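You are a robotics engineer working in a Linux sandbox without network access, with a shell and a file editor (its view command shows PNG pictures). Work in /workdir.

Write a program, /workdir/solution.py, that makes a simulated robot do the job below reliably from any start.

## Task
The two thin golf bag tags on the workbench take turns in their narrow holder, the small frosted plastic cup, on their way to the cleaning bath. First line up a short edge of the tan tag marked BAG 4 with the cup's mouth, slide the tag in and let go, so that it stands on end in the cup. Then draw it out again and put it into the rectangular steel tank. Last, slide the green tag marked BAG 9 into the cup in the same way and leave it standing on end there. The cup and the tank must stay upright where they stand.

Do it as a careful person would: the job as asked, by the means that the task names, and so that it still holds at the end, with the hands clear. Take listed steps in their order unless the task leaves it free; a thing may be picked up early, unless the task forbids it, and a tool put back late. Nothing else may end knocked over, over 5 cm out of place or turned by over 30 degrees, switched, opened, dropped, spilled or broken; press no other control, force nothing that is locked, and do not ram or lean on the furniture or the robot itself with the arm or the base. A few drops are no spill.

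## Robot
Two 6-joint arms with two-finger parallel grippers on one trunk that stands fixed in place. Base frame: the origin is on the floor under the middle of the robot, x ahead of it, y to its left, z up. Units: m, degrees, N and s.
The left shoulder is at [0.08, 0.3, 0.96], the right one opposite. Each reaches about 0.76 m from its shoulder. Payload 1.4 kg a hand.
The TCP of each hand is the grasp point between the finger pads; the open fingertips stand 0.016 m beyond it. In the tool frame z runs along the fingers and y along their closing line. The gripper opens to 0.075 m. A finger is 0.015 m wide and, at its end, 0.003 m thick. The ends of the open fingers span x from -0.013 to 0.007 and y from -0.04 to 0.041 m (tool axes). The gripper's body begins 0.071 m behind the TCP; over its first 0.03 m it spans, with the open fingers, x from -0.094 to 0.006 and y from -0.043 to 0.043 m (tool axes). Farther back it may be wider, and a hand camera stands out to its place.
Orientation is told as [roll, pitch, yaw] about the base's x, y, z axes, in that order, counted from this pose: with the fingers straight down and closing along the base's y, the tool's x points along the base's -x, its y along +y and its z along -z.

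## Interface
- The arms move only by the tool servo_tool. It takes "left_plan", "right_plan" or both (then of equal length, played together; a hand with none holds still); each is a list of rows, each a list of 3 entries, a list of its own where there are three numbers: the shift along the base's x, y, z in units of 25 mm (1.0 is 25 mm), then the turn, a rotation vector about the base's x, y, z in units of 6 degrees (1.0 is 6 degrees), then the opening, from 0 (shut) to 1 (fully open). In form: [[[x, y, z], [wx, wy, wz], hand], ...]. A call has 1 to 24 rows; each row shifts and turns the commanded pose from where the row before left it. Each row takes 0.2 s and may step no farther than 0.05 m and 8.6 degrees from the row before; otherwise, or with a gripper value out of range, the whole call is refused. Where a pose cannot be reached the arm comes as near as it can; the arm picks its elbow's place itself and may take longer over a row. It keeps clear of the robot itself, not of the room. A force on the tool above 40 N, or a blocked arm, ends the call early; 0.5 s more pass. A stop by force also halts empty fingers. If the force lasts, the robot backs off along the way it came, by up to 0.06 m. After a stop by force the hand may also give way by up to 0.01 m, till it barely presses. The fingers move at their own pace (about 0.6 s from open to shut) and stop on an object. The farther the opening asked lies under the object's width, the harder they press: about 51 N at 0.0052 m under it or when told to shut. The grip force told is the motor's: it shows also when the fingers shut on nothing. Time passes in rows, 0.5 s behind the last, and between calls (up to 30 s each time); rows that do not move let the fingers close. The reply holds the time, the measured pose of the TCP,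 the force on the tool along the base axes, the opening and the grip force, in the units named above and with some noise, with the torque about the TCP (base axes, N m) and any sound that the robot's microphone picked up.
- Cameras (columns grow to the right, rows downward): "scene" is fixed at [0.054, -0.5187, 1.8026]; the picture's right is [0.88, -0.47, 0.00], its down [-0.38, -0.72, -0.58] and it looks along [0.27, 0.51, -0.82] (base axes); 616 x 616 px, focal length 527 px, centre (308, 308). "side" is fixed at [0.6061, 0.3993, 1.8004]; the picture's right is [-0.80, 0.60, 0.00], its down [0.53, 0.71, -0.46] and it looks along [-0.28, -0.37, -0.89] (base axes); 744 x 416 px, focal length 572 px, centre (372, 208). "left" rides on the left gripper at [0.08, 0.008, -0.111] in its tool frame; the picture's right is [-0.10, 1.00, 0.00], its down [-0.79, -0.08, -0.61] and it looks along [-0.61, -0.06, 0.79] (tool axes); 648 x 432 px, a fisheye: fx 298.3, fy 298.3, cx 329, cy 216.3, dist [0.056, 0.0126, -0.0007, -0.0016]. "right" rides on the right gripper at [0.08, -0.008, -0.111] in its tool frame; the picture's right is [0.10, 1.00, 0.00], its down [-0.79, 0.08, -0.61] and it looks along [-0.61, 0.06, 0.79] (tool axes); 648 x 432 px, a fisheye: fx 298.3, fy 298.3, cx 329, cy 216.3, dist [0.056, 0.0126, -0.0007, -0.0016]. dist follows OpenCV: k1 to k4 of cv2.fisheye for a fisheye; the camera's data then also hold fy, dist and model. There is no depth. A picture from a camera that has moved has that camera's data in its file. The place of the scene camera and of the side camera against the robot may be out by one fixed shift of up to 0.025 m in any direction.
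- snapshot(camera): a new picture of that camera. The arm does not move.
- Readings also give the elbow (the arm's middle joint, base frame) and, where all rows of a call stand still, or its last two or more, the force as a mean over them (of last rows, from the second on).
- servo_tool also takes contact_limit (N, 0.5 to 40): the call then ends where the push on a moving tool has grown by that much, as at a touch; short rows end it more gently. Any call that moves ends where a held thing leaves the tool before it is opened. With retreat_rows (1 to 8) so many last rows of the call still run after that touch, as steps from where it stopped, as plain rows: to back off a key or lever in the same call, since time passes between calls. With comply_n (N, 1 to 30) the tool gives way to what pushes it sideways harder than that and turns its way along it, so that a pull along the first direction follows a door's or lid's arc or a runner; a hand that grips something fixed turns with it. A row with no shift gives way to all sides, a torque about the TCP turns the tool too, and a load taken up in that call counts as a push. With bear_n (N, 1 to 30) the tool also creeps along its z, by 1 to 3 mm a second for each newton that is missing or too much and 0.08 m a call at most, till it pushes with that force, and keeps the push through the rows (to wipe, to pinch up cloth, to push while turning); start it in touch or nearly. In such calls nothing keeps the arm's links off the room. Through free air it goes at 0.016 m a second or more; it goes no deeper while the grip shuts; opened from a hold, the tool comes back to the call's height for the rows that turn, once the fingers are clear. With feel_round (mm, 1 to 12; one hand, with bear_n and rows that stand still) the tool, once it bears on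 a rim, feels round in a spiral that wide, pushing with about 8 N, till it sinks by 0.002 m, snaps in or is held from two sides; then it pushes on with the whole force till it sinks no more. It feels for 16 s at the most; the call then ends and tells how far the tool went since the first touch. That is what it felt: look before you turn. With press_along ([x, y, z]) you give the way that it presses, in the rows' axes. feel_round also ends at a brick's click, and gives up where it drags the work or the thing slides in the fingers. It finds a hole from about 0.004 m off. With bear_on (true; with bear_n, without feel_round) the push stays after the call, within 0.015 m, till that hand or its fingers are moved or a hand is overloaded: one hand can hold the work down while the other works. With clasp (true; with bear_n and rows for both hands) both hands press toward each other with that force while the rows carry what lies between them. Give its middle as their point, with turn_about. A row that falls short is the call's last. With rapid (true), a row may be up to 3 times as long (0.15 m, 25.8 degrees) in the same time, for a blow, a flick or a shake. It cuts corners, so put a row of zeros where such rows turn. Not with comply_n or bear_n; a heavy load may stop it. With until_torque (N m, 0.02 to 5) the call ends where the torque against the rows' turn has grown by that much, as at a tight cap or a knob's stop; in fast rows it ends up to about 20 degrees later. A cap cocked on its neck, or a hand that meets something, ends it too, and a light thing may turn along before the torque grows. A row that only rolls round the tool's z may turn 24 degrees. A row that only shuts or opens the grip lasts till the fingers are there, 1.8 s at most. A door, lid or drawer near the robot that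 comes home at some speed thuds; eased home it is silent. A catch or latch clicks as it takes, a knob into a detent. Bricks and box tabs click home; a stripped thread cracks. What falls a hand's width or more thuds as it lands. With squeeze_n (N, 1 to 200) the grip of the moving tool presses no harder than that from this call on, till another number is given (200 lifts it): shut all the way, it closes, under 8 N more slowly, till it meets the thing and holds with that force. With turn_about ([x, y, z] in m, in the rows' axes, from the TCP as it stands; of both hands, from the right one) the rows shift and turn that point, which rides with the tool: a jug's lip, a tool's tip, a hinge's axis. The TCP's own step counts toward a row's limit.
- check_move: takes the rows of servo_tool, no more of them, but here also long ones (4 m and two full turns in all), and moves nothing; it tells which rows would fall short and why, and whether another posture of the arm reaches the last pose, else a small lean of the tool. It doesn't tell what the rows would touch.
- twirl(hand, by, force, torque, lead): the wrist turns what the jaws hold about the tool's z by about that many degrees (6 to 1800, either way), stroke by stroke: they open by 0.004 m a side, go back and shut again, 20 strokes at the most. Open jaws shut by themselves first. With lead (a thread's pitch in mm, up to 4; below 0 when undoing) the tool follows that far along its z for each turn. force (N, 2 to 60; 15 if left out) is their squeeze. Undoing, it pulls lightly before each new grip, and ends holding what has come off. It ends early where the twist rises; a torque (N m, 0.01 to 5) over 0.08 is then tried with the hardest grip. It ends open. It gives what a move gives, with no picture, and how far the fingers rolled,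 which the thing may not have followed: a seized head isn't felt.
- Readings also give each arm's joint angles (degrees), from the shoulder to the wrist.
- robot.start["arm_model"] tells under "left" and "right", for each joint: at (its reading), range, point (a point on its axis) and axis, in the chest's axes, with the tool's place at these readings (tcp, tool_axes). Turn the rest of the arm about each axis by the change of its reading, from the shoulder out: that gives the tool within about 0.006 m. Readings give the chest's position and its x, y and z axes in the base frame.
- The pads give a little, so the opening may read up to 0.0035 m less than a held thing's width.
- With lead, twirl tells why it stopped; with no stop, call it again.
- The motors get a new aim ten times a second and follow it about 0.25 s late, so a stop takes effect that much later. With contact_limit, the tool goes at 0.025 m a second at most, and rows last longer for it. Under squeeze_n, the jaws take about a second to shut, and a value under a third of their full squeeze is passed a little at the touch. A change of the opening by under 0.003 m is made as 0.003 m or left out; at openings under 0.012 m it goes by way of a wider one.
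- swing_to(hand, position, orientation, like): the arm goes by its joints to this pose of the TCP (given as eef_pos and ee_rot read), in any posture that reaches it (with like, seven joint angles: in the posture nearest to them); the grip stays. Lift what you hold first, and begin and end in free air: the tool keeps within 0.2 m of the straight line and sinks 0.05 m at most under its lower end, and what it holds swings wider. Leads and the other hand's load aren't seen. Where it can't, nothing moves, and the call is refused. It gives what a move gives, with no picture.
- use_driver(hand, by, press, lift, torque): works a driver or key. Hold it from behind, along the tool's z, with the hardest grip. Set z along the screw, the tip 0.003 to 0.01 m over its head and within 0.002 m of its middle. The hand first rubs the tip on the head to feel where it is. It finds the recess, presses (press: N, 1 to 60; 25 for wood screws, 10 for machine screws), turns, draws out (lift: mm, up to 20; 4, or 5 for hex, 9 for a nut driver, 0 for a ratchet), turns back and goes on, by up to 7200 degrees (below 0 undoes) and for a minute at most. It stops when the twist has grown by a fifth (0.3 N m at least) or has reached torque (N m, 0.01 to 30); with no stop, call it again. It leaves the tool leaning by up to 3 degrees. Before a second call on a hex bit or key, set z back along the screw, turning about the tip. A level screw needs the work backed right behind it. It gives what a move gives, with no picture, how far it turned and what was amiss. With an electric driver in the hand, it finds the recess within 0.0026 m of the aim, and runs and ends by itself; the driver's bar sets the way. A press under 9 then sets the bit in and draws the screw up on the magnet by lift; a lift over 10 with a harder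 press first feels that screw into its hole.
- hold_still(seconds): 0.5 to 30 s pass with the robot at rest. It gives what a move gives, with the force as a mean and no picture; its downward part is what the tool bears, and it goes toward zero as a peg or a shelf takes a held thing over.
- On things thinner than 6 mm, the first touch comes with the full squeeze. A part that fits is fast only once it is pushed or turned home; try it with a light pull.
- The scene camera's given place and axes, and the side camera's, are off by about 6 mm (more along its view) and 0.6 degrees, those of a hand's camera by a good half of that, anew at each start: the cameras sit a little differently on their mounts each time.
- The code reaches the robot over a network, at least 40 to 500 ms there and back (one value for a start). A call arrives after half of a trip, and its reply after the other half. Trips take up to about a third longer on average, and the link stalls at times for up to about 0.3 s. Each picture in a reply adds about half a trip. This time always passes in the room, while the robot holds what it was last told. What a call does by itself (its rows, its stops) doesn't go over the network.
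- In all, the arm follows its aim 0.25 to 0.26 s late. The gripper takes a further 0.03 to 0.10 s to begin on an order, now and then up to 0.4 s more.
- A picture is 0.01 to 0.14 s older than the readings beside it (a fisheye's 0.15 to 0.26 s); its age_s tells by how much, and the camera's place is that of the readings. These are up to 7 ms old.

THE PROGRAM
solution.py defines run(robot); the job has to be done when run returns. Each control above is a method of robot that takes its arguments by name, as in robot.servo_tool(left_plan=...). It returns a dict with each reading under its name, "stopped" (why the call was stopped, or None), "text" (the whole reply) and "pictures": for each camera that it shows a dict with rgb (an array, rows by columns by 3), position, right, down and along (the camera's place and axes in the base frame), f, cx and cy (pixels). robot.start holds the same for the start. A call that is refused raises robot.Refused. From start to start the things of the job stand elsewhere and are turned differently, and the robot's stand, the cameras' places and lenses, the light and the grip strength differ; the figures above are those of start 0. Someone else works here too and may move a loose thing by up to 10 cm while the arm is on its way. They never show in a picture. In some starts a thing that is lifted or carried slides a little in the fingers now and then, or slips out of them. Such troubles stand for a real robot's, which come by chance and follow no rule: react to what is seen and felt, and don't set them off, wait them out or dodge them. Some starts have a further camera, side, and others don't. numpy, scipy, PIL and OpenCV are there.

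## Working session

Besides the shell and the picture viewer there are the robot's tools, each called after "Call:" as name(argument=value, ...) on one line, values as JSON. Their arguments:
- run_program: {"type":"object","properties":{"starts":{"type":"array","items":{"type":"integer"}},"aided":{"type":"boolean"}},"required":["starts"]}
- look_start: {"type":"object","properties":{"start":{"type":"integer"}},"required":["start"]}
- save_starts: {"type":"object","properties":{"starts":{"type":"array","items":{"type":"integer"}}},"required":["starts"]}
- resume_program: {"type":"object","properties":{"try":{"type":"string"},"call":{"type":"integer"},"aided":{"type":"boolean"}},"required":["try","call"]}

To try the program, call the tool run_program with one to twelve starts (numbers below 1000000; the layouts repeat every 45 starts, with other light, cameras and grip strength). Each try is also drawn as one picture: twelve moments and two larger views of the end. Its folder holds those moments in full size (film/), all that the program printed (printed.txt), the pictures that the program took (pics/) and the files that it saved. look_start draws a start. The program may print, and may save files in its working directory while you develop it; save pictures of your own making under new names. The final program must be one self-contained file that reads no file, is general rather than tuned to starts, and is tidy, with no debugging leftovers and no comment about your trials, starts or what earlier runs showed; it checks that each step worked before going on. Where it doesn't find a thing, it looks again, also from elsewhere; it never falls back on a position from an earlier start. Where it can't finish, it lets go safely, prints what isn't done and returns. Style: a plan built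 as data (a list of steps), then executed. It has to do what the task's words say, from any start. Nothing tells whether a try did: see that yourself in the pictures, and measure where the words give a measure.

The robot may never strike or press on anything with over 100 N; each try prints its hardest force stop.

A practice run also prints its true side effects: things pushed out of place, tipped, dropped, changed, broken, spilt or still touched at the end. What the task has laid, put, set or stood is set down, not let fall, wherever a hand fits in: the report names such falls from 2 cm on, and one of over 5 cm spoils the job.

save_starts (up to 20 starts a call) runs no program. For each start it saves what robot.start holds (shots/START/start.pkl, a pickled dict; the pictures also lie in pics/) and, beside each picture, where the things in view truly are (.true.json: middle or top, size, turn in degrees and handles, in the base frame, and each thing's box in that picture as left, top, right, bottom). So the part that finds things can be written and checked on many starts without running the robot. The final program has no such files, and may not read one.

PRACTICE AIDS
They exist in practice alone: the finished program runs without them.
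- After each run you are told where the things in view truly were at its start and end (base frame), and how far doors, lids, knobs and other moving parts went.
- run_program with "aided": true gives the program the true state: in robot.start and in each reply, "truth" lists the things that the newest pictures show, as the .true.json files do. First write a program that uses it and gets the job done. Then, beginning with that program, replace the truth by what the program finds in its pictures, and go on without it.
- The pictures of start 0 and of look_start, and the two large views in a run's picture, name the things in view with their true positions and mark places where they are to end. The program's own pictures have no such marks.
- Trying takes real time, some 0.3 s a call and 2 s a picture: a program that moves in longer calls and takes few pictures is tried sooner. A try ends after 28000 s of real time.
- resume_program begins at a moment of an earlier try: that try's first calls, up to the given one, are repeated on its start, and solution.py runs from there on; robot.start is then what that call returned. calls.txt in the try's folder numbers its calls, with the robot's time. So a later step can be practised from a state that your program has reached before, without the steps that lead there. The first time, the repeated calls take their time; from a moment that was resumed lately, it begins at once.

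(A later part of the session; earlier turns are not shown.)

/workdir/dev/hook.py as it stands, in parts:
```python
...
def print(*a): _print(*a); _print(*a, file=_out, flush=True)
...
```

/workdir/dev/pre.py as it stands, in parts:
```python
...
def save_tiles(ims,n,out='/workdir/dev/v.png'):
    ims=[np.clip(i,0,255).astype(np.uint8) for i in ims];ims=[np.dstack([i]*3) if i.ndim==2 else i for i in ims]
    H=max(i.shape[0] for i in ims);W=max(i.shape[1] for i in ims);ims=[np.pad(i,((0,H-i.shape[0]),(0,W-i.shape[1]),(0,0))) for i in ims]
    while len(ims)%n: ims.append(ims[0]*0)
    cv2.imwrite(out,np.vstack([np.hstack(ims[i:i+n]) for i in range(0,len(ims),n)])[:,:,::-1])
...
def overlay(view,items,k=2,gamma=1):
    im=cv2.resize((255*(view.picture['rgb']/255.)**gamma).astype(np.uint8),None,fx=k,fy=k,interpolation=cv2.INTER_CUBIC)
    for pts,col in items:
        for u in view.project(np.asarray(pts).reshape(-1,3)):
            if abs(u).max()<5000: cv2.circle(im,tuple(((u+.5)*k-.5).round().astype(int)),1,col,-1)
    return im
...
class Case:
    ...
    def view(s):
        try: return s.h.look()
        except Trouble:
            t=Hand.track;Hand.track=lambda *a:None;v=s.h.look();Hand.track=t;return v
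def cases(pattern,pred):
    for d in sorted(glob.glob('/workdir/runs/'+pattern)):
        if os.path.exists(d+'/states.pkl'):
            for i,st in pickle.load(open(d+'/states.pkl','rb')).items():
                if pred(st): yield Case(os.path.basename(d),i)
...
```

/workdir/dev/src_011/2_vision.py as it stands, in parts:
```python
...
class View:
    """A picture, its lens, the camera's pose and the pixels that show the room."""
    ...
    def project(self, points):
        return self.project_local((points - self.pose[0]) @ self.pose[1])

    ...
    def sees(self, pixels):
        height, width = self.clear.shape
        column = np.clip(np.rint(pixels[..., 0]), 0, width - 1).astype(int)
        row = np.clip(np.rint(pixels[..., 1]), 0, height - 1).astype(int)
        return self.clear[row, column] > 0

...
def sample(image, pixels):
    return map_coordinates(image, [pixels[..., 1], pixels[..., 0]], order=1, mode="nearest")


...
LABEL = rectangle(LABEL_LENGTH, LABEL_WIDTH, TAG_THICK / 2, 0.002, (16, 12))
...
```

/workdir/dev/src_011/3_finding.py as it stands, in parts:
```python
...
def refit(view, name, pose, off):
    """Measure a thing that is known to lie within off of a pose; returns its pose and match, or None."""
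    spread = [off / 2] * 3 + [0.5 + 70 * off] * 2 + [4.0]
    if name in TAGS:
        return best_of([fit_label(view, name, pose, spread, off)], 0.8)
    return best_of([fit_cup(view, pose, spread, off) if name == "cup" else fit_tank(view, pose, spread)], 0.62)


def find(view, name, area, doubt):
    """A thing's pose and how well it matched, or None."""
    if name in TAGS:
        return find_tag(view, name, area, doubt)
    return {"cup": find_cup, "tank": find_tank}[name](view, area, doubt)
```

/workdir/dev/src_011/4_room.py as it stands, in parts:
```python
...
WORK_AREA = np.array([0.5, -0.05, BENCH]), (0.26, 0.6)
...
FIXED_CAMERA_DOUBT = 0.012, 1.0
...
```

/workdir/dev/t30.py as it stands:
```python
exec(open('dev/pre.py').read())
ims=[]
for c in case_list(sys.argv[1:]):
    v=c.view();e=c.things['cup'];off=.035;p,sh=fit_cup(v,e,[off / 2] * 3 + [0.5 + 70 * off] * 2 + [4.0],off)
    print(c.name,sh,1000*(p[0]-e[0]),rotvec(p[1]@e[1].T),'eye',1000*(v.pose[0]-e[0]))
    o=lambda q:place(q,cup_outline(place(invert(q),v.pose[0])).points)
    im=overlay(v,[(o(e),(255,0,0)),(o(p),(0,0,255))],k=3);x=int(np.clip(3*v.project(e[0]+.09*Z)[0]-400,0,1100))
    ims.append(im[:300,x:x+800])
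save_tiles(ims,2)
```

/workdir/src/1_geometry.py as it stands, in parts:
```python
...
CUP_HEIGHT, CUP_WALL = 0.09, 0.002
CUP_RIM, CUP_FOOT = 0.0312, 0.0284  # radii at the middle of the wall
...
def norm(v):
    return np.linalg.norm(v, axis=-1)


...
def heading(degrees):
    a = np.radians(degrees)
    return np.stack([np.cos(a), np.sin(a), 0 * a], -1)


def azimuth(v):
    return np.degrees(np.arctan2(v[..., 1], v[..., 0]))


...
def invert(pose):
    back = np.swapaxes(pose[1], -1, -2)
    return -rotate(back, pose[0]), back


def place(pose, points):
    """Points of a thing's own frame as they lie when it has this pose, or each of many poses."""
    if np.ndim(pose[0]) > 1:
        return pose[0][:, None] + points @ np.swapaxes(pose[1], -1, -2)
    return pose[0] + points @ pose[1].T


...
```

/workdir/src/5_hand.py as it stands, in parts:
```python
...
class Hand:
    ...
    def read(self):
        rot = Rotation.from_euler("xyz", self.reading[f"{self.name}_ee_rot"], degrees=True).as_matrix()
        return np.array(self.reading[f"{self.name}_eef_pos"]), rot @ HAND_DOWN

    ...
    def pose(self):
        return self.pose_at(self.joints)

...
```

View /workdir/dev/v.png

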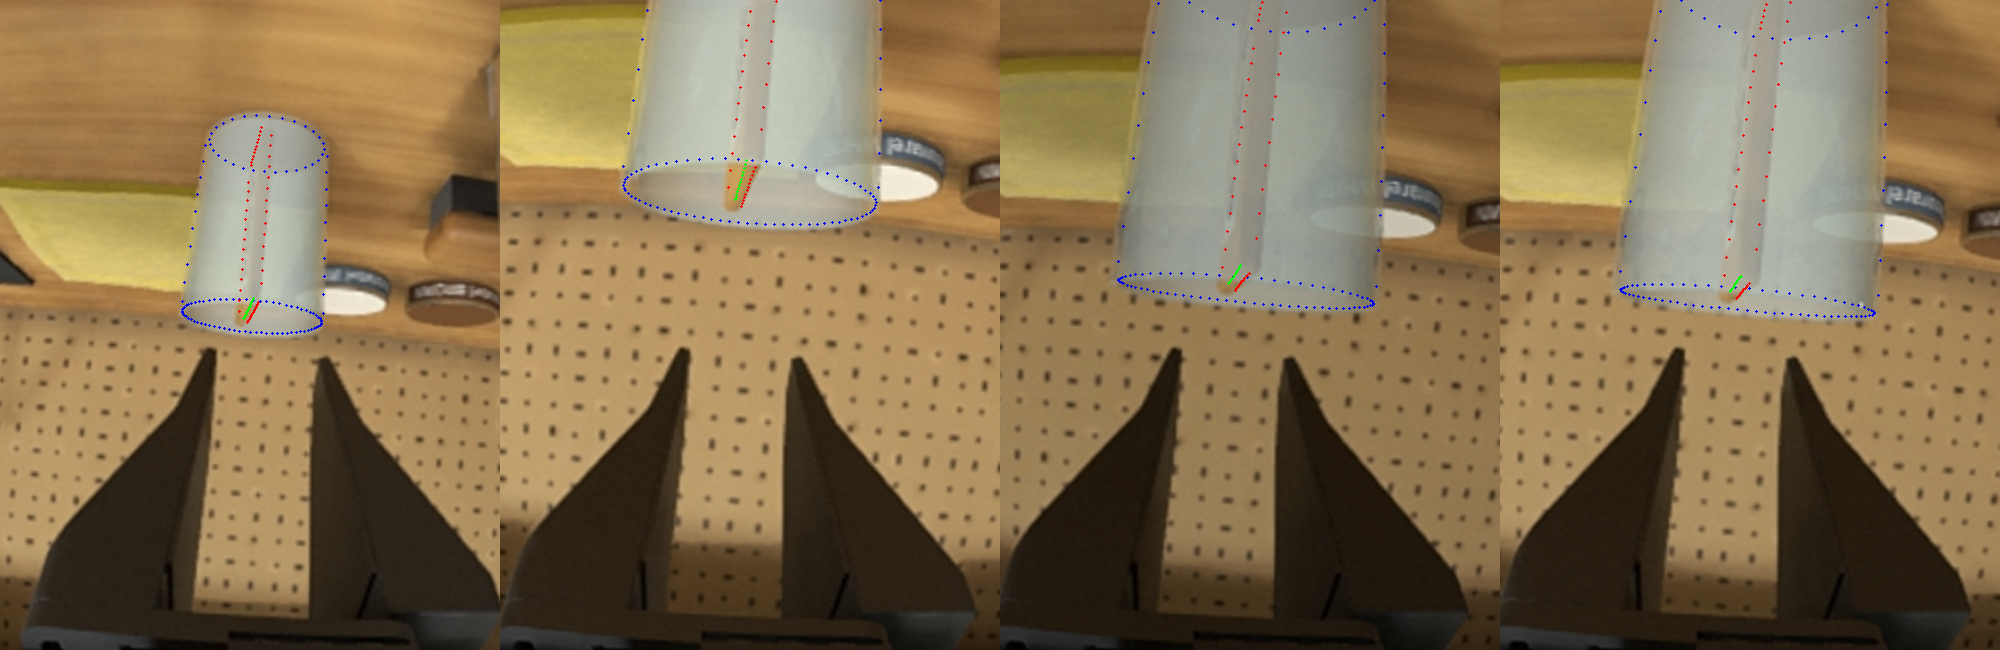

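```bash
cd /workdir; cat > dev/t51.py <<'EOF'
exec(open('dev/pre.py').read())
# profile across the flanks, in mm from the axis, for close draw views
for c in cases('013_*',lambda st: st['by'][0][0]=='measure' and st['by'][1][0]=='draw'):
    v=c.view();f=refit(v,'cup',c.things['cup'],.025)
    if not f: continue
    cup=f[0];eye=place(invert(cup),v.pose[0]);fa=azimuth(eye)
    out=[]
    zs=np.linspace(.05,.085,12)
    rs=np.arange(-.004,.0041,.0005)
    for sgn in(1,-1):
        prof=[]
        for z in zs:
            r=CUP_FOOT+(CUP_RIM-CUP_FOOT)*z/CUP_HEIGHT
            g=np.degrees(np.arccos(min(r/norm(eye[:2]),.9)))
            px=v.project(place(cup,(r+rs)[:,None]*heading(fa+sgn*g)+z*Z))
            if v.sees(px).all(): prof.append(sample(v.veil,px))
        if prof: out.append(np.round(-np.diff(np.median(prof,0))).astype(int))
    print(c.name,'eye %.0f %.0f'%(1000*norm(eye[:2]),1000*(eye[2]-.09)),'%.2f'%f[1],*[' '.join('%2d'%x for x in o)+' |' for o in out])
EOF
python3 dev/t51.py | awk 'NR%2==1' | head -30
```

```text
013_start10:49 eye 149 37 0.90  4  5  6  5  7 10  8  6  6  6  3  0  0  0  0 -1 |  4  4  5  5  4  5  4  3  6  8  5  3  1  0  0  0 |
013_start10:65 eye 153 41 0.81  4  4  5  5  7  8  7  5  5  5  3  0  0  0  0  0 |  4  4  4  4  5  4  3  5  6  5  3  1  1  0  0  0 |
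013_start10:80 eye 153 41 0.82  4  5  5  6  7  8  7  5  6  6  3  0  0  0  0  0 |  4  4  5  4  5  4  3  4  7  6  3  2  1  0  0  0 |
013_start10:97 eye 153 40 0.86  4  5  5  5  7  7  7  6  5  5  3  1  0  0  0  0 |  4  5  4  4  5  4  3  4  7  6  3  1  0  0  0  0 |
013_start16:52 eye 134 107 0.93  2  3  3  3  4  4  4  5  5  8  8  7  4  2  1  0 |  2  3  3  4  5  5  5  6  7  8  8  6  4  1  0  0 |
013_start16:57 eye 128 76 0.91  2  3  3  3  4  4  5  5  6  7  9  8  4  2  0  0 |  2  3  4  4  4  6  6  6  7  9  9  6  3  1  0  0 |
013_start20:77 eye 151 11 0.64  1  0  1  2  3  4  5  6  8  7  7  8  8  6  4  2 |  1  2  2  3  2  3  3  4  3  3  3  3  5  6  7  9 |
013_start20:94 eye 151 15 0.68  0  1  2  3  4  5  5  7  8  7  8  8 10  6  2  0 |  1  2  2  2  3  2  3  3  3  3  3  4  3  6  5  3 |
013_start20:110 eye 143 11 0.74  1  2  2  2  3  4  6  7  8  7  6 10 10  7  2  1 |  2  2  2  2  2  3  4  4  4  3  2  6  5  6  8  7 |
013_start20:126 eye 150 14 0.75  1  1  1  3  4  4  6  8  8  8  8  5 11  4  3  1 |  2  1  2  2  2  3  4  3  3  3  4  3  6  7  4  7 |
013_start20:141 eye 151 15 0.69  1  3  3  5  6  7  8  8  8 10  6  6  2  0  1  0 |  1  1  2  2  2  3  3  4  4  4  2  1  4  7  5  7 |
013_start20:158 eye 148 15 0.67  2  3  3  4  6  8  9  8  8  7  7  6  2  0  0  0 |  1  2  2  2  2  3  3  4  4  2  2  3  7  6  8  8 |
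013_start20:175 eye 141 12 0.69  2  3  4  6  8  9  9  8  8 10  9  3  1  1  0 -1 |  3  3  5  3  4  5  6  7  9  9  6  2  0  0  0  0 |
013_start20:191 eye 148 15 0.73  2  2  3  6  7  8  8  7  8  7  7  4  1  1  1 -1 |  1  2  2  2  2  3  3  3  4  3  2  4  5  6  7  9 |
013_start20:208 eye 147 15 0.69  2  2  3  5  7  8  9  7  7  9  7  5  1  0  0  0 |  1  2  3  3  2  3  4  4  1  4  3  7  6  8  8  5 |
013_start20:225 eye 141 12 0.68  1  1  3  2  5  7  8  8  7  7  9  7  3  2  1  0 |  3  3  3  2  6  4  6  7  9  8  4  1  0  0 -1  0 |
013_start20:241 eye 145 13 0.72  1  1  1  2  3  4  6  7  8  7  6  9  9  7  2  1 |  1  2  2  2  2  3  3  4  3  3  3  3  4  7  3  4 |
013_start20:256 eye 148 16 0.73  2  2  3  3  6  8  8  7  6  9  7  8  4  2  1  0 |  1  2  2  3  3  3  3  4  3  1  4  4  7  6  8  9 |
013_start20:271 eye 141 14 0.72  1  3  4  5  9  9  8  7  8  8  3  4  1  1 -1  0 |  3  4  4  2  4  4  6  6  7  7  2 -1 -2  1  2  2 |
013_start33:45 eye 141 59 0.84  1  1  1  3  5  5  3  3  9 11  7  4  2  1  0  0 |  2  2  2  3  2  2  1  1  2  4  6  7  4  2  0  0 |
013_start40:47 eye 150 85 0.90  1  2  3  3  6 11  7  4  9 15 11  3  0  0  0  0 |  2  2  4  6  5  4  3  3  4  7 12  8  3  1  0  0 |
013_start40:52 eye 140 56 0.83  1  1  1  2  8 11  8  6 10 19 12  3  0  0  0  0 |  1  3  5  6  4  4  4  5  5  6 13 12  4  1  0  0 |
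013_start7:73 eye 135 35 0.78  0  1  2  2  6  8  5  2 13 19  7  2  0  0  0  0 |  2  2  3  3  4  4  2  3  3  3  7  7  2  1  1  1 |
```

```bash
cd /workdir; awk '/pick up the green/{f=1} f' runs/013_start40/trace.txt | grep -v "fit_label\|choose look\|survey" | cut -c1-135 | head -90
```

```text
pick up the green tag
[82]   choose pinch the green tag 115 ['right', 0.075]
[83]   travel l [ 200.  520. 1130.] az 55 tilt 30 slack 8 miss [1.2 1.7 0.7]
[84]   travel r [ 492.1 -118.9 1035.5] az 22 tilt 30 slack 19 miss [-4.6 -1.2  1. ]
[87]   find green 1.0
[87]   learn green [585.2 -90.9 882. ] yaw 163 lean [-0.1  0.4] off [ 0.  -0.   0.3 -0.9 -0.9 -2.4]
[87]   choose pinch the green tag 100 ['right', 0.075]
[88]   travel r [577.5 -92.4 946.8] az 11 tilt 30 slack 5 miss [1.6 0.2 3.5]
[89]   learn green [588.3 -91.6 882.5] yaw -17 lean [-0.   0.2] off [ 0.   0.1  0.2 -1.  -0.9 -2.5]
[91]   move r [580.6 -93.1 915.2] miss [ 1.2  1.3 -0.4] [ 0.1 -0.1  0.1] F [10.4, 4.2, 2.8]
[92]   learn green [587.5 -90.7 882.5] yaw -17 lean [-0.1  0.1] off [ 0.   0.1  0.2 -1.  -0.9 -2.5]
[94]   move r [579.8 -92.2 904.3] miss [-0.9 -0.6  0.9] [-0.   0.3 -0.1] F [-1.5, -0.2, -2.0]
[95]   learn green [587.4 -90.7 882.3] yaw -17 lean [-0.   0.2] off [ 0.   0.1  0.2 -1.  -0.9 -2.5]
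[96]   move r [579.7 -92.1 894.6] miss [-0.4 -0.7  1.4] [ 0.2 -0.3 -0. ] F [6.0, 2.4, 2.1]
[97]   opening 0 0.0486
[98]   ! stopped in row 4 (right hand): the held thing left the tool; the commanded pose is now the measured one []
  trouble: the right arm stopped: stopped in row 4 (right hand): the held thing left the tool; the commanded pose is now the measured o
[99]   opening 0.012 0.0122
  stock green bench at call 102
pick up the green tag
[102]   choose pinch the green tag 58 ['right', 0.062]
[104]   travel r [ 502.6 -117.3 1035.2] az 21 tilt 30 slack 15 miss [ -0.2  -0.1 -10.1]
[107]   find green 1.0
[107]   learn green [596.4 -90.6 882.4] yaw 11 lean [-0.4  0.2] off [ 0.   0.   0.3 -1.  -0.9 -2.5]
[107]   choose pinch the green tag 58 ['right', 0.062]
[108]   travel r [601.  -89.7 946.4] az 11 tilt 40 slack 16 miss [-0.4  0.   4. ]
[109]   learn green [598.5 -90.4 882. ] yaw 11 lean [-0.3  0.1] off [ 0.   0.   0.3 -1.  -0.9 -2.6]
[111]   move r [603.2 -89.4 914. ] miss [ 0.3 -0.3 -0.1] [-0.2 -0.2  0.1] F [-9.3, -4.0, -1.7]
[112]   learn green [598.3 -90.  881.5] yaw 11 lean [0.1 0.1] off [ 0.  -0.   0.3 -1.  -0.9 -2.6]
[113]   move r [603.  -89.1 902.5] miss [-0.9  1.  -0.2] [ 0.2 -0.2  0.2] F [0.7, 0.8, 2.1]
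[114]   learn green [597.3 -89.4 881.8] yaw 11 lean [-0.   0.1] off [ 0.  -0.   0.3 -1.  -0.9 -2.6]
[115]   move r [601.9 -88.4 893.3] miss [-0.1  0.5  1.9] [-0.1  0.1  0.1] F [2.7, 1.5, 3.9]
[116]   opening 0 0.0486
[118]   grip [12.4  0.1  7.4] [ 0.1 60.2  0.4] w 0.0486
[118]   choose set the green tag down 10 []
[119]   travel r [ 519.6 -175.4  936.5] az 75 tilt 40 slack 31 miss [-1.6 -0.4  3. ]
[120]   grip [12.5  0.1  7.3] [ 0.1 60.2  0.4] w 0.0486
[121]   move r [ 519.7 -175.3  904.5] miss [-0.3  0.3 -2.2] [-0.1  0.3  0. ] F [-2.5, 0.5, 1.5]
[122]   move r [ 519.7 -175.3  893.5] miss [ 1.1 -0.9  0.8] [ 0.  -0.1 -0.1] F [1.6, -0.6, 4.7]
[123]   opening 0.0626 0.0627
[124]   choose pinch the green tag 0 ['right', 0.064]
[125]   travel r [ 467.5 -184.3 1025.7] az 15 tilt 20 slack 14 miss [ 0.2  0.2 -8.4]
[128]   find green 1.0
[128]   learn green [ 517.5 -179.6  883.7] yaw 74 lean [-1.5  0.4] off [ 0.  -0.   0.4 -1.1 -0.9 -2.6]
[128]   choose pinch the green tag 0 ['right', 0.064]
[129]   travel r [ 506.2 -220.1  948.4] az -106 tilt -20 slack 16 miss [-0.6  1.   3.4]
[130]   learn green [ 519.1 -179.4  881.2] yaw -105 lean [-0.5 -0.3] off [ 0.  -0.1  0.4 -1.1 -0.8 -2.5]
[132]   move r [ 508.2 -220.1  914. ] miss [0.2 0.8 3.9] [-0.1 -0.6 -0.1] F [4.9, -1.0, 0.1]
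[133]   learn green [ 518.6 -178.1  881.5] yaw -105 lean [-0.2 -0.2] off [ 0.  -0.1  0.4 -1.  -0.8 -2.5]
[136]   move r [ 507.9 -218.8  903.3] miss [ 0.5 -0.1  0. ] [-0.1 -0.2 -0.1] F [1.2, -0.3, 1.7]
[137]   learn green [ 518.2 -177.9  881.2] yaw -105 lean [-0.3 -0.4] off [ 0.  -0.1  0.4 -1.  -0.7 -2.4]
[138]   move r [ 507.5 -218.6  893.4] miss [-0.1  0.5  2.4] [-0.  -0.3 -0.1] F [-0.1, -2.2, 2.8]
[139]   opening 0 0.0486
[140]   ! stopped in row 5 (right hand): the held thing left the tool; the commanded pose is now the measured one []
  trouble: the right arm stopped: stopped in row 5 (right hand): the held thing left the tool; the commanded pose is now the measured o
[141]   opening 0.012 0.0122
  stock green bench at call 144
pick up the green tag
[144]   choose pinch the green tag 0 ['right', 0.064]
[146]   travel r [ 463.5 -183.7 1025.7] az 15 tilt 20 slack 15 miss [ 0.3 -0.2 -2.5]
[149]   find green 1.0
[149]   learn green [ 514.2 -178.5  883.6] yaw 74 lean [-0.9  0. ] off [ 0.  -0.1  0.5 -1.1 -0.7 -2.4]
[149]   choose pinch the green tag 0 ['right', 0.064]
[150]   travel r [ 502.5 -219.   948.3] az -106 tilt -20 slack 15 miss [-0.1  0.4  3.6]
[151]   learn green [ 515.8 -178.1  881.5] yaw -106 lean [-0.5 -0.5] off [ 0.  -0.1  0.5 -1.1 -0.7 -2.4]
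[152]   move r [ 504.3 -218.6  914.2] miss [-0.3  0.  -0.1] [-0.  -0.1  0. ] F [-0.7, 0.5, 2.2]
  trouble: the green tag is not seen under the hand
  stock green bench at call 156
pick up the green tag
[156]   choose pinch the green tag 26 ['right', 0.064]
[157]   travel r [ 471.7 -124.2 1035.2] az 22 tilt 30 slack 27 miss [-0.2  0.9 -5.6]
[160]   find green 1.0
[160]   learn green [563.4 -96.5 883.4] yaw 74 lean [-0.8  0.3] off [ 0.  -0.2  0.5 -1.1 -0.6 -2.4]
[160]   choose pinch the green tag 32 ['right', 0.064]
[161]   travel r [ 551.6 -136.9  948.1] az -106 tilt -20 slack 4 miss [-0.5 -0.7  3.3]
[162]   learn green [566.5 -96.9 881.9] yaw -106 lean [-0.  -1.1] off [ 0.  -0.2  0.5 -1.1 -0.6 -2.4]
[163]   move r [ 554.9 -137.4  914.7] miss [-0.9 -0.5 -0.5] [-0.1 -0.1 -0.2] F [-3.3, 0.1, -0.1]
[164]   learn green [565.9 -96.9 881.9] yaw -106 lean [-0.  -0.1] off [ 0.  -0.2  0.5 -1.  -0.6 -2.4]
[166]   move r [ 554.4 -137.4  903.6] miss [0.4 0.3 1.4] [-0.  -0.2  0.2] F [-4.3, -0.1, 0.0]
[167]   learn green [565.5 -96.1 882. ] yaw -106 lean [-0.1 -0.2] off [ 0.  -0.2  0.5 -1.  -0.6 -2.4]
[168]   move r [ 554.  -136.7  894.3] miss [2.3 1.  1.9] [ 0.1 -0.2  0.2] F [-1.4, -0.6, 1.9]
[169]   opening 0 0.0486
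[171]   grip [34.7 -0.1 27.9] [-0.8 -0.5 -0.6] w 0.0486
stand the green tag in the cup
[171]   choose reach the cup 0 [35.0, 35.0]
[172]   ! stopped in row 4 (right hand): the held thing left the tool; the commanded pose is now the measured one []
  trouble: the right arm stopped: stopped in row 4 (right hand): the held thing left the tool; the commanded pose is now the measured o
[173]   opening 0.012 0.0122
  stock green bench at call 175
pick up the green tag
```

```bash
cd /workdir; awk '/stock green bench at call 175/{f=1} f' runs/013_start40/trace.txt | grep -v "fit_label\|choose look\|survey\|learn\|find" | cut -c1-125 | head -64; python3 - <<'EOF'
import pickle
L=pickle.load(open('/workdir/runs/013_start40/log.pkl','rb'))
for i in (97,98,139,140,169,170,172):
    n,k,r=L[i]; print(i,n,len(k.get('right_plan',[])),r['clock'],r['right_eef_pos'],r['right_gripper_width'],r['right_gripper_force'],[ (x,r[x]) for x in r if 'sound' in x or 'hear' in x])
print(L[98][2]['text'][:700])
EOF
```

```text
  stock green bench at call 175
pick up the green tag
[175]   choose pinch the green tag 79 ['right', 0.067]
[177]   travel r [ 448.2 -166.5 1035.2] az 18 tilt 30 slack 30 miss [ 0.9 -0.2 -3.3]
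[180]   choose pinch the green tag 82 ['right', 0.067]
[181]   travel r [ 544.2 -154.1  944.8] az 89 tilt 40 slack 5 miss [0.3 0.2 4.6]
[184]   move r [ 545.6 -156.2  914.5] miss [0.8 0.4 1.3] [-0.  -0.3 -0. ] F [8.1, 0.3, 1.4]
[186]   move r [ 545.5 -155.5  903.5] miss [-0.8  0.6 -0.2] [-0.  -0.2  0.1] F [1.8, -0.6, 1.3]
[188]   move r [ 544.8 -154.5  893.3] miss [-1.6 -0.2  1.7] [ 0.1  0.1 -0. ] F [3.1, -1.0, 3.8]
[189]   opening 0 0.0486
[191]   grip [ 22.5  -4.3 -12.2] [ -3.6  87.9 -13.9] w 0.0486
[191]   choose set the green tag down 18 []
[192]   travel r [ 525.3 -156.6  946.6] az 63 tilt 43 slack 48 miss [-0.3 -2.2  7.4]
[193]   grip [13.  -0.8  5.3] [-2.9 73.1 -6.5] w 0.0486
[194]   move r [ 519.1 -174.2  911.1] miss [-1.2 -1.2 -4.3] [ 0.   0.6 -0.2] F [-3.8, -0.2, -0.2]
[195]   move r [ 519.1 -174.2  900.1] miss [-2.1  0.5 -2.3] [-0.1  0.8  0.1] F [0.1, 0.4, 2.4]
[196]   opening 0.0626 0.0627
[197]   choose pinch the green tag 0 ['right', 0.064]
[198]   travel r [ 467.3 -184.3 1025.7] az 15 tilt 20 slack 14 miss [ 1.4 -1.9 -7.4]
[201]   choose pinch the green tag 18 ['right', 0.064]
[202]   travel r [ 505.9 -198.1  949.5] az -111 tilt -20 slack 7 miss [-0.2 -0.1  3.2]
[205]   move r [ 509.2 -197.4  914.1] miss [0.6 0.3 2.2] [-0.  -0.1 -0. ] F [0.8, -0.7, 0.1]
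[207]   move r [ 509.1 -197.4  903.5] miss [ 0.1 -0.1 -0.5] [ 0.  0. -0.] F [2.9, 0.1, 2.3]
[209]   move r [ 508.9 -197.5  893.8] miss [ 0.7 -0.   1.8] [ 0.1 -0.   0.1] F [0.0, -0.6, 2.6]
[210]   opening 0 0.0486
[211]   ! stopped in row 5 (right hand): the held thing left the tool; the commanded pose is now the measured one []
  trouble: the right arm stopped: stopped in row 5 (right hand): the held thing left the tool; the commanded pose is now the 
[212]   opening 0.012 0.0122
  stock green bench at call 215
pick up the green tag
[215]   choose pinch the green tag 13 ['right', 0.064]
[217]   travel r [ 466.9 -167.2 1025.7] az 17 tilt 20 slack 14 miss [-1.4 -0.8 -7.7]
[220]   choose pinch the green tag 14 ['right', 0.064]
[221]   travel r [ 504.7 -199.5  947.8] az -110 tilt -20 slack 8 miss [0.9 0.2 5.8]
[224]   move r [ 506.  -199.9  915. ] miss [0.2 1.1 1.6] [ 0.1 -0.2  0.1] F [2.0, 0.3, -0.2]
[226]   move r [ 505.8 -199.2  903.7] miss [-0.2  0.4 -1.1] [ 0.   0.  -0.1] F [-0.2, 0.0, 1.3]
[228]   move r [ 505.4 -199.2  893.8] miss [0.7 0.9 1.9] [ 0.1 -0.1  0. ] F [0.5, 0.5, 3.0]
[229]   opening 0 0.0486
[230]   ! stopped in row 5 (right hand): the held thing left the tool; the commanded pose is now the measured one []
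  trouble: the right arm stopped: stopped in row 5 (right hand): the held thing left the tool; the commanded pose is now the 
[231]   opening 0.012 0.0122
  stock green bench at call 234
pick up the green tag
[234]   choose pinch the green tag 14 ['right', 0.064]
[236]   travel r [ 463.5 -167.2 1025.7] az 17 tilt 20 slack 14 miss [-0.7 -1.2 -6.6]
[239]   choose pinch the green tag 14 ['right', 0.064]
[240]   travel r [ 499.2 -200.1  947.9] az -110 tilt -20 slack 8 miss [-0.   0.3  3.5]
[242]   move r [ 500.3 -200.5  914.2] miss [1.1 0.3 0.6] [-0.2  0.   0.2] F [0.3, -0.5, 1.2]
[245]   move r [ 500.  -200.6  903. ] miss [0.2 1.3 0.6] [ 0.2 -0.   0. ] F [2.2, 1.4, -0.1]
[247]   move r [ 500.1 -200.5  894.2] miss [0.6 0.  1.8] [-0.2 -0.3 -0. ] F [-1.4, 0.3, 2.3]
[248]   opening 0 0.0486
[250]   grip [34.9  0.5 27.7] [-1.1 -0.5  0.4] w 0.0486
stand the green tag in the cup
[250]   choose reach the cup 0 [35.0, 35.0]
[252]   travel r [ 286.    -9.5 1069.7] az 63 tilt 20 slack 8 miss [-0.5 -0.1  0.5]
[255]   grip [34.9  0.5 27.9] [-0.9 -0.7  0.5] w 0.0486
[255]   choose reach the cup 0 [35.0, 35.0]
[256]   travel r [ 368.9  -18.9 1076.2] az 34 tilt 69 slack 55 miss [-0.2  2.  -2.8]
[257]   grip [34.9  0.5 27.9] [-1.  -0.5  0.4] w 0.0486
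[257]    fit_cup 0.88
[257]   choose reach the cup 0 [30.0, 30.0]
[258]   move r [ 457.6  -45.6 1067.1] miss [-1.5 -1.2 -5. ] [-0.4  0.7 -0.1] F [-3.2, -1.4, -1.2]
[260]   move r [ 457.6  -45.6 1059.1] miss [-1.  -0.8 -1.7] [-0.2  0.4 -0. ] F [-2.1, -0.8, -0.9]
[261]   grip [34.8  0.5 27.9] [-0.9  0.   0.4] w 0.0486
97 servo_tool 3 176.0 [0.5761, -0.0943, 0.8968] 0.0486 59.8 []
98 servo_tool 5 177.9 [0.5776, -0.0941, 0.9442] 0.0 45.8 []
139 servo_tool 3 237.4 [0.5023, -0.2156, 0.8973] 0.0486 60.2 []
140 servo_tool 5 239.4 [0.5022, -0.2159, 0.9259] 0.0 45.9 []
169 servo_tool 3 290.0 [0.5517, -0.1337, 0.8971] 0.0486 59.5 []
170 servo_tool 5 291.7 [0.5506, -0.1338, 0.9328] 0.0486 60.2 []
172 servo_tool 24 294.2 [0.5455, -0.1353, 1.0346] 0.0 45.6 []
clock: 177.9
left_eef_pos: [0.2031, 0.5191, 1.1313]
left_ee_rot: [-2.6, -30.4, 58.9]
left_contact_force: [-0.1, 0.8, -0.4]
left_moment: [0.01, 0.01, 0.0]
left_gripper_width: 0.0419
left_gripper_force: 0.0
left_joint angles: [-58.4, -11.1, 0.0, 80.7, 80.0, 87.7, 0.5]
left_elbow: [0.044, 0.2739, 1.2191]
right_eef_pos: [0.5776, -0.0941, 0.9442]
right_ee_rot: [-0.6, -30.6, 14.0]
right_contact_force: [-0.9, -0.3, 0.9]
right_moment: [0.0, 0.0, 0.03]
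right_gripper_width: 0.0
right_gripper_force: 45.8
right_joint angles: [22.6, 51.4, 0.0, 41.2, 57.2, 95.0, 7.4]
right_elbow: [0.2689, -0.213, 1.125]
right joints allow a turn about the tool's z of: [110.0, -130.0]
chest position: [0.0, -0.0001, 0.96]
c
```

```bash
cd /workdir; python3 - <<'EOF'
import pickle,glob,os,re
for d in sorted(glob.glob('runs/0*')):
    if not os.path.exists(d+'/log.pkl'): continue
    try: L=pickle.load(open(d+'/log.pkl','rb'))
    except Exception as e: print(d,e); continue
    out=[];prev={'left':0,'right':0}
    for i,(n,k,r) in enumerate(L):
        for h in prev:
            if h+'_gripper_force' in r:
                g=r[h+'_gripper_force'];w=r[h+'_gripper_width']
                on=g>20 and w>.002
                if on and not prev[h]: out.append(f"{h[0]}{i}:{g:.0f}N/{w*1000:.0f}")
                if prev[h] and r.get('stopped') and 'left the tool' in r['stopped']: out.append('LOST')
                prev[h]=on
    print(d[5:],' '.join(out))
EOF
grep -h "grip \[" runs/013_start{7,16,33,10,20}/trace.txt | cut -c1-70 | awk 'NR%4==0'
```

```text
[40]   grip [35.3  0.6 27.8] [-0.7 -0.7  0.8] w 0.0486
[89]   grip [33.7 -1.7 24.1] [ 78.6 -15.4  44.6] w 0.0041
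[150]   grip [35.5 -0.  27.1] [-0.6 -1.4 -0.1] w 0.0486
[163]   grip [35.5  0.  27.2] [-0.6 -1.1 -0.1] w 0.0486
[177]   grip [35.5 -0.  27.2] [-0.7 -1.  -0.2] w 0.0486
[19]   grip [34.7  0.6 28. ] [-1.2  0.   0.5] w 0.0487
[31]   grip [34.8  0.6 28.1] [-1.1  0.8  0.4] w 0.0487
[103]   grip [-12.9  -0.1  23.9] [ 0.1 50.  -0.1] w 0.0487
[132]   grip [34.8  0.3 28. ] [-1.6 -0.2  0. ] w 0.0487
[22]   grip [35.8 -1.1 28.1] [ 1.9 -1.1 -1.1] w 0.0488
[92]   grip [24.5 -0.1 -2.9] [-0.1 60.7 -0.1] w 0.0488
[118]   grip [34.3  0.4 27.8] [-1.  -0.8  0.3] w 0.0488
[23]   grip [34.6 -0.1 28.7] [-0.3 -0.4 -0.4] w 0.0486
[21]   grip [ 1.4 -0.1 16. ] [-0.6 40.1  0.1] w 0.0486
[51]   grip [35.6  0.7 28.4] [-0.9 -0.4  0.9] w 0.0488Traceback (most recent call last):
  File "<stdin>", line 7, in <module>
ValueError: not enough values to unpack (expected 3, got 2)
```

```bash
cd /workdir; python3 - <<'EOF'
import pickle,glob,os,re
for d in sorted(glob.glob('runs/0*')):
    if not os.path.exists(d+'/log.pkl'): continue
    L=pickle.load(open(d+'/log.pkl','rb'))
    out=[];prev={'left':0,'right':0}
    for i,e in enumerate(L):
        r=e[-1]
        if not isinstance(r,dict): continue
        for h in prev:
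            if h+'_gripper_force' in r:
                g=r[h+'_gripper_force'];w=r[h+'_gripper_width']
                on=g>20 and w>.002
                if on and not prev[h]: out.append(f"{h[0]}{i}:{g:.0f}N/{w*1000:.0f}")
                if prev[h] and r.get('stopped') and 'left the tool' in r['stopped']: out.append('LOST')
                prev[h]=on
    print(d[5:],' '.join(out))
EOF
ls runs/013_start40 runs/013_start40/film | head -40
```

```text
004_start0 
005_start1 r10:54N/49
006_start1 r18:54N/49
007_start1 r13:54N/49
008_start1 r13:54N/49
009_start1 r13:54N/49 l55:54N/4
010_start1 
010_start2 r27:55N/49 r48:55N/49 l108:55N/4 r150:54N/49 r172:55N/49
010_start3 r14:50N/49 r34:50N/49 l81:50N/4 r140:50N/49
010_start6 r14:52N/49 r96:52N/4
011_start10 r14:51N/49 l53:51N/49 r77:51N/49 l101:51N/49
011_start2 r13:55N/49 r47:56N/49 r69:54N/49 l112:55N/4 r152:56N/49 r172:55N/49
011_start6 r27:52N/49 r49:52N/49 r98:53N/4 r136:53N/49
011_start7 r25:60N/49 r45:60N/49
013_start10 r14:51N/49
013_start16 r17:50N/49 r62:50N/4 r99:50N/49 r120:50N/49
013_start20 r17:60N/49 r40:59N/49
013_start33 r14:59N/49 r53:59N/4 r90:59N/49 r110:59N/49
013_start40 r14:60N/49 l58:60N/4 r97:60N/49 LOST r116:60N/49 r139:60N/49 LOST r169:60N/49 LOST r189:60N/49 r210:60N/49 LOST r229:60N/49 LOST r248:60N/49
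013_start7 r13:60N/49 r34:60N/49 l82:60N/4 r124:60N/49 r147:60N/49
runs/013_start40:
calls.txt
film
film.png
log.pkl
pics
printed.txt
solution.py
states.pkl
trace.txt

runs/013_start40/film:
00_0s.png
01_38s.png
02_68s.png
03_100s.png
04_137s.png
05_179s.png
06_232s.png
07_296s.png
08_361s.png
09_393s.png
10_429s.png
11_467s.png
```

```bash
cd /workdir; awk '/stand the green/{f=1} f' runs/013_start7/trace.txt | grep -v "fit_label\|choose look from\|survey\|grip" | cut -c1-125 | head -64; python3 dev/t30.py 013_start7:156,158,172
```

```text
stand the green tag in the cup
[151]   travel l [ 200.  520. 1130.] az 55 tilt 30 slack 5 miss [ 0.9  0.5 -2.3]
[151]   choose reach the cup 0 [35.0, 35.0]
[152]   travel r [ 332.7  -13.3 1076.8] az 75 tilt 20 slack 4 miss [-0.2 -0.2 -0.7]
[155]   find cup 0.66
[155]   learn cup [520.4  24.2 882.4] yaw 0 lean [0.2 0.6] off [0.1 0.4 1.3 3.4 0.1 0.8]
[155]   choose reach the cup 0 [35.0, 35.0]
[155]   choose look at the cup's mouth 45 [0.08, 0.09]
[156]   travel r [ 393.1   45.2 1075.3] az 35 tilt 68 slack 69 miss [ 0.8 -1.  -6.4]
[157]    fit_cup 0.94
[157]   learn cup [521.9  23.8 880.5] yaw 0 lean [ 1.1 -0.1] off [0.1 0.3 1.4 3.5 0.1 0.8]
[157]   choose reach the cup 0 [35.0, 35.0]
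[157]   choose look at the cup's mouth 24 [0.05, 0.03]
[158]   move r [ 453.4   12.7 1069.4] miss [-2.   0.2 -2.7] [-0.3  0.3  0. ] F [-3.2, -1.5, -1.0]
[159]   move r [ 453.4   12.7 1061.4] miss [-1.2  0.3 -0.8] [-0.2  0.3  0. ] F [-1.2, -0.1, 1.6]
[160]    fit_cup 0.56
  trouble: the cup is not seen under the hand
  stock green edges at call 161
pick up the green tag
[162]   travel l [ 200.  520. 1130.] az 55 tilt 30 slack 5 miss [ 0.8  0.5 -2.1]
stand the green tag in the cup
[164]   travel l [ 200.  520. 1130.] az 55 tilt 30 slack 5 miss [ 0.8  0.4 -2. ]
[164]   choose reach the cup 0 [35.0, 35.0]
[165]   travel r [ 328.9  -12.6 1077.4] az 75 tilt 20 slack 4 miss [ 0.2 -1.5  1.3]
[168]   find cup 0.65
[168]   learn cup [518.8  23.2 882.3] yaw 2 lean [-0.   0.5] off [0.1 0.4 1.4 3.4 0.1 0.8]
[168]   choose reach the cup 0 [35.0, 35.0]
[168]   choose look at the cup's mouth 48 [0.08, 0.09]
[169]   travel r [ 391.5   44.1 1075.2] az 35 tilt 69 slack 69 miss [ 0.3 -1.3 -6.6]
[170]    fit_cup 0.97
[170]   learn cup [519.9  23.3 881.2] yaw 2 lean [1.1 0.2] off [0.1 0.3 1.5 3.4 0.1 0.8]
[170]   choose reach the cup 0 [35.0, 35.0]
[170]   choose look at the cup's mouth 24 [0.05, 0.03]
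[171]   move r [ 451.2   12.1 1070.1] miss [-0.9 -0.5 -3.4] [-0.2  0.6  0.2] F [-4.1, -2.5, -1.4]
[173]   move r [ 451.2   12.1 1062.1] miss [-0.3 -0.2  1.5] [ 0.1 -0.1 -0.2] F [0.5, 0.9, 1.5]
[174]    fit_cup 0.48
  trouble: the cup is not seen under the hand
  stock green edges at call 175
pick up the green tag
[176]   travel l [ 200.  520. 1130.] az 55 tilt 30 slack 5 miss [ 1.   0.5 -1.7]
stand the green tag in the cup
[178]   travel l [ 200.  520. 1130.] az 55 tilt 30 slack 5 miss [ 1.   0.5 -1.7]
[178]   choose reach the cup 0 [35.0, 35.0]
[179]   travel r [ 326.9  -13.3 1078. ] az 75 tilt 20 slack 4 miss [-0.2 -3.1  0.3]
[182]   find cup 0.65
[182]   learn cup [519.8  23.2 881.6] yaw -0 lean [0.1 0.7] off [0.1 0.4 1.4 3.4 0.1 0.8]
[182]   choose reach the cup 0 [35.0, 35.0]
[182]   choose look at the cup's mouth 45 [0.05, -0.07]
[183]   travel r [ 508.9  -69.7 1074.6] az 34 tilt 69 slack 71 miss [-4.  -0.6 -1.4]
[184]    fit_cup 0.92
[184]   learn cup [525.1  25.1 878. ] yaw 0 lean [ 1.1 -0.1] off [0.1 0.3 1.4 3.4 0.1 0.9]
[184]   choose reach the cup 0 [35.0, 35.0]
[184]   choose look at the cup's mouth 17 [0.02, -0.03]
[185]   move r [ 515.7  -17.9 1067. ] miss [-1.2 -0.8 -2.1] [-0.3  0.2  0.1] F [-3.9, -2.6, -2.4]
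[186]   move r [ 515.7  -17.9 1059. ] miss [-0.2 -0.8 -0. ] [ 0.1 -0.1 -0.1] F [-0.2, -0.2, 2.0]
[187]    fit_cup 0.88
[187]   learn cup [522.4  25.  879.2] yaw 0 lean [ 0.6 -0.5] off [0.1 0.3 1.4 3.4 0.1 0.9]
[189]   move r [ 511.9   17.9 1060.1] miss [ 0.6 -0.6  1. ] [ 0.1 -0.1 -0.2] F [0.6, -0.4, -0.9]
[190]   move r [ 511.9   17.9 1046.1] miss [-0.6 -0.4 -0.5] [ 0.1  0.1 -0. ] F [-1.0, -1.0, 1.0]
[191]   move r [ 511.9   17.9 1014.1] miss [0.7 0.3 0.2] [-0.2  0.1  0. ] F [-0.1, -0.9, 2.0]
[192]   move r [511.9  17.9 983.2] miss [ 0.5 -0.1 -1.1] [ 0.   0.3 -0.1] F [1.0, 0.9, 1.9]
[193]   opening 0.064 0.0637
[195]   travel l [ 200.  520. 1130.] az 55 tilt 30 slack 5 miss [ 0.9  0.4 -1.6]
[196]   travel r [ 447.6  -21.8 1026.7] az 35 tilt 40 slack 38 miss [-0.4 -2.6 -0.5]Traceback (most recent call last):
  File "/workdir/dev/t30.py", line 3, in <module>
    for c in case_list(sys.argv[1:]):
             ~~~~~~~~~^^^^^^^^^^^^^^
  File "<string>", line 65, in case_list
  File "<string>", line 52, in __init__
KeyError: 156
```

```bash
cd /workdir; python3 dev/t30.py 013_start7:157,160,174,187
```

```text
013_start7:157 0.935064935064935 [ 1.807  1.499 -1.722] [ 1.07  -0.119 -0.012] eye [-225.132  -54.142  160.046]
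013_start7:160 0.5573770491803278 [-6.176 -3.718  1.756] [0.421 0.541 0.05 ] eye [-168.375  -84.233  151.687]
013_start7:174 0.47540983606557374 [-2.812 -2.203  0.196] [0.383 0.466 0.042] eye [-167.857  -83.998  152.384]
013_start7:187 0.8782201405152223 [-2.565 -0.224  1.655] [ 0.557 -0.423  0.073] eye [-108.399 -116.758  151.574]
```

View /workdir/dev/v.png

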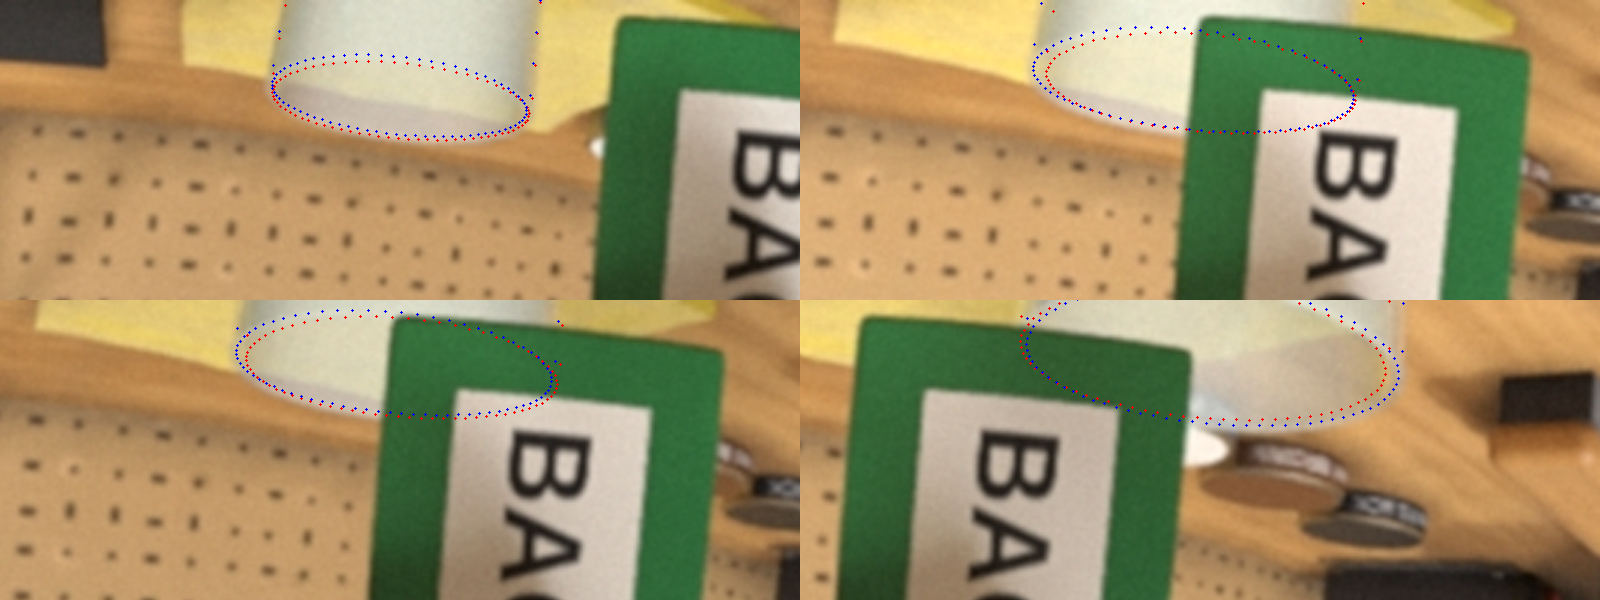

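```bash
cd /workdir; cat > dev/t52.py <<'EOF'
exec(open('dev/pre.py').read())
L=pickle.load(open('runs/013_start10/log.pkl','rb'))
ims=[]
for i in (103,104):
    cam=L[i][1]['camera'];v=View(L[i][2]['pictures'][cam])
    f=find(v,'tan',WORK_AREA,FIXED_CAMERA_DOUBT);print(cam,f)
    if f:
        im=overlay(v,[(place(f[0],LABEL.points),(255,0,0))],k=3);c=(3*v.project(f[0][0])).astype(int)
        ims.append(im[max(c[1]-250,0):c[1]+250,max(c[0]-300,0):c[0]+300])
        ims.append(cv2.resize(np.ascontiguousarray(v.picture['rgb']),None,fx=.8,fy=.8))
save_tiles(ims,2)
EOF
python3 dev/t52.py
```

```text
scene ((array([ 0.31, -0.26,  0.89]), array([[-0.999, -0.043, -0.003],
       [ 0.043, -0.997,  0.065],
       [-0.006,  0.065,  0.998]])), np.float64(0.8571428571428571))
side None
```

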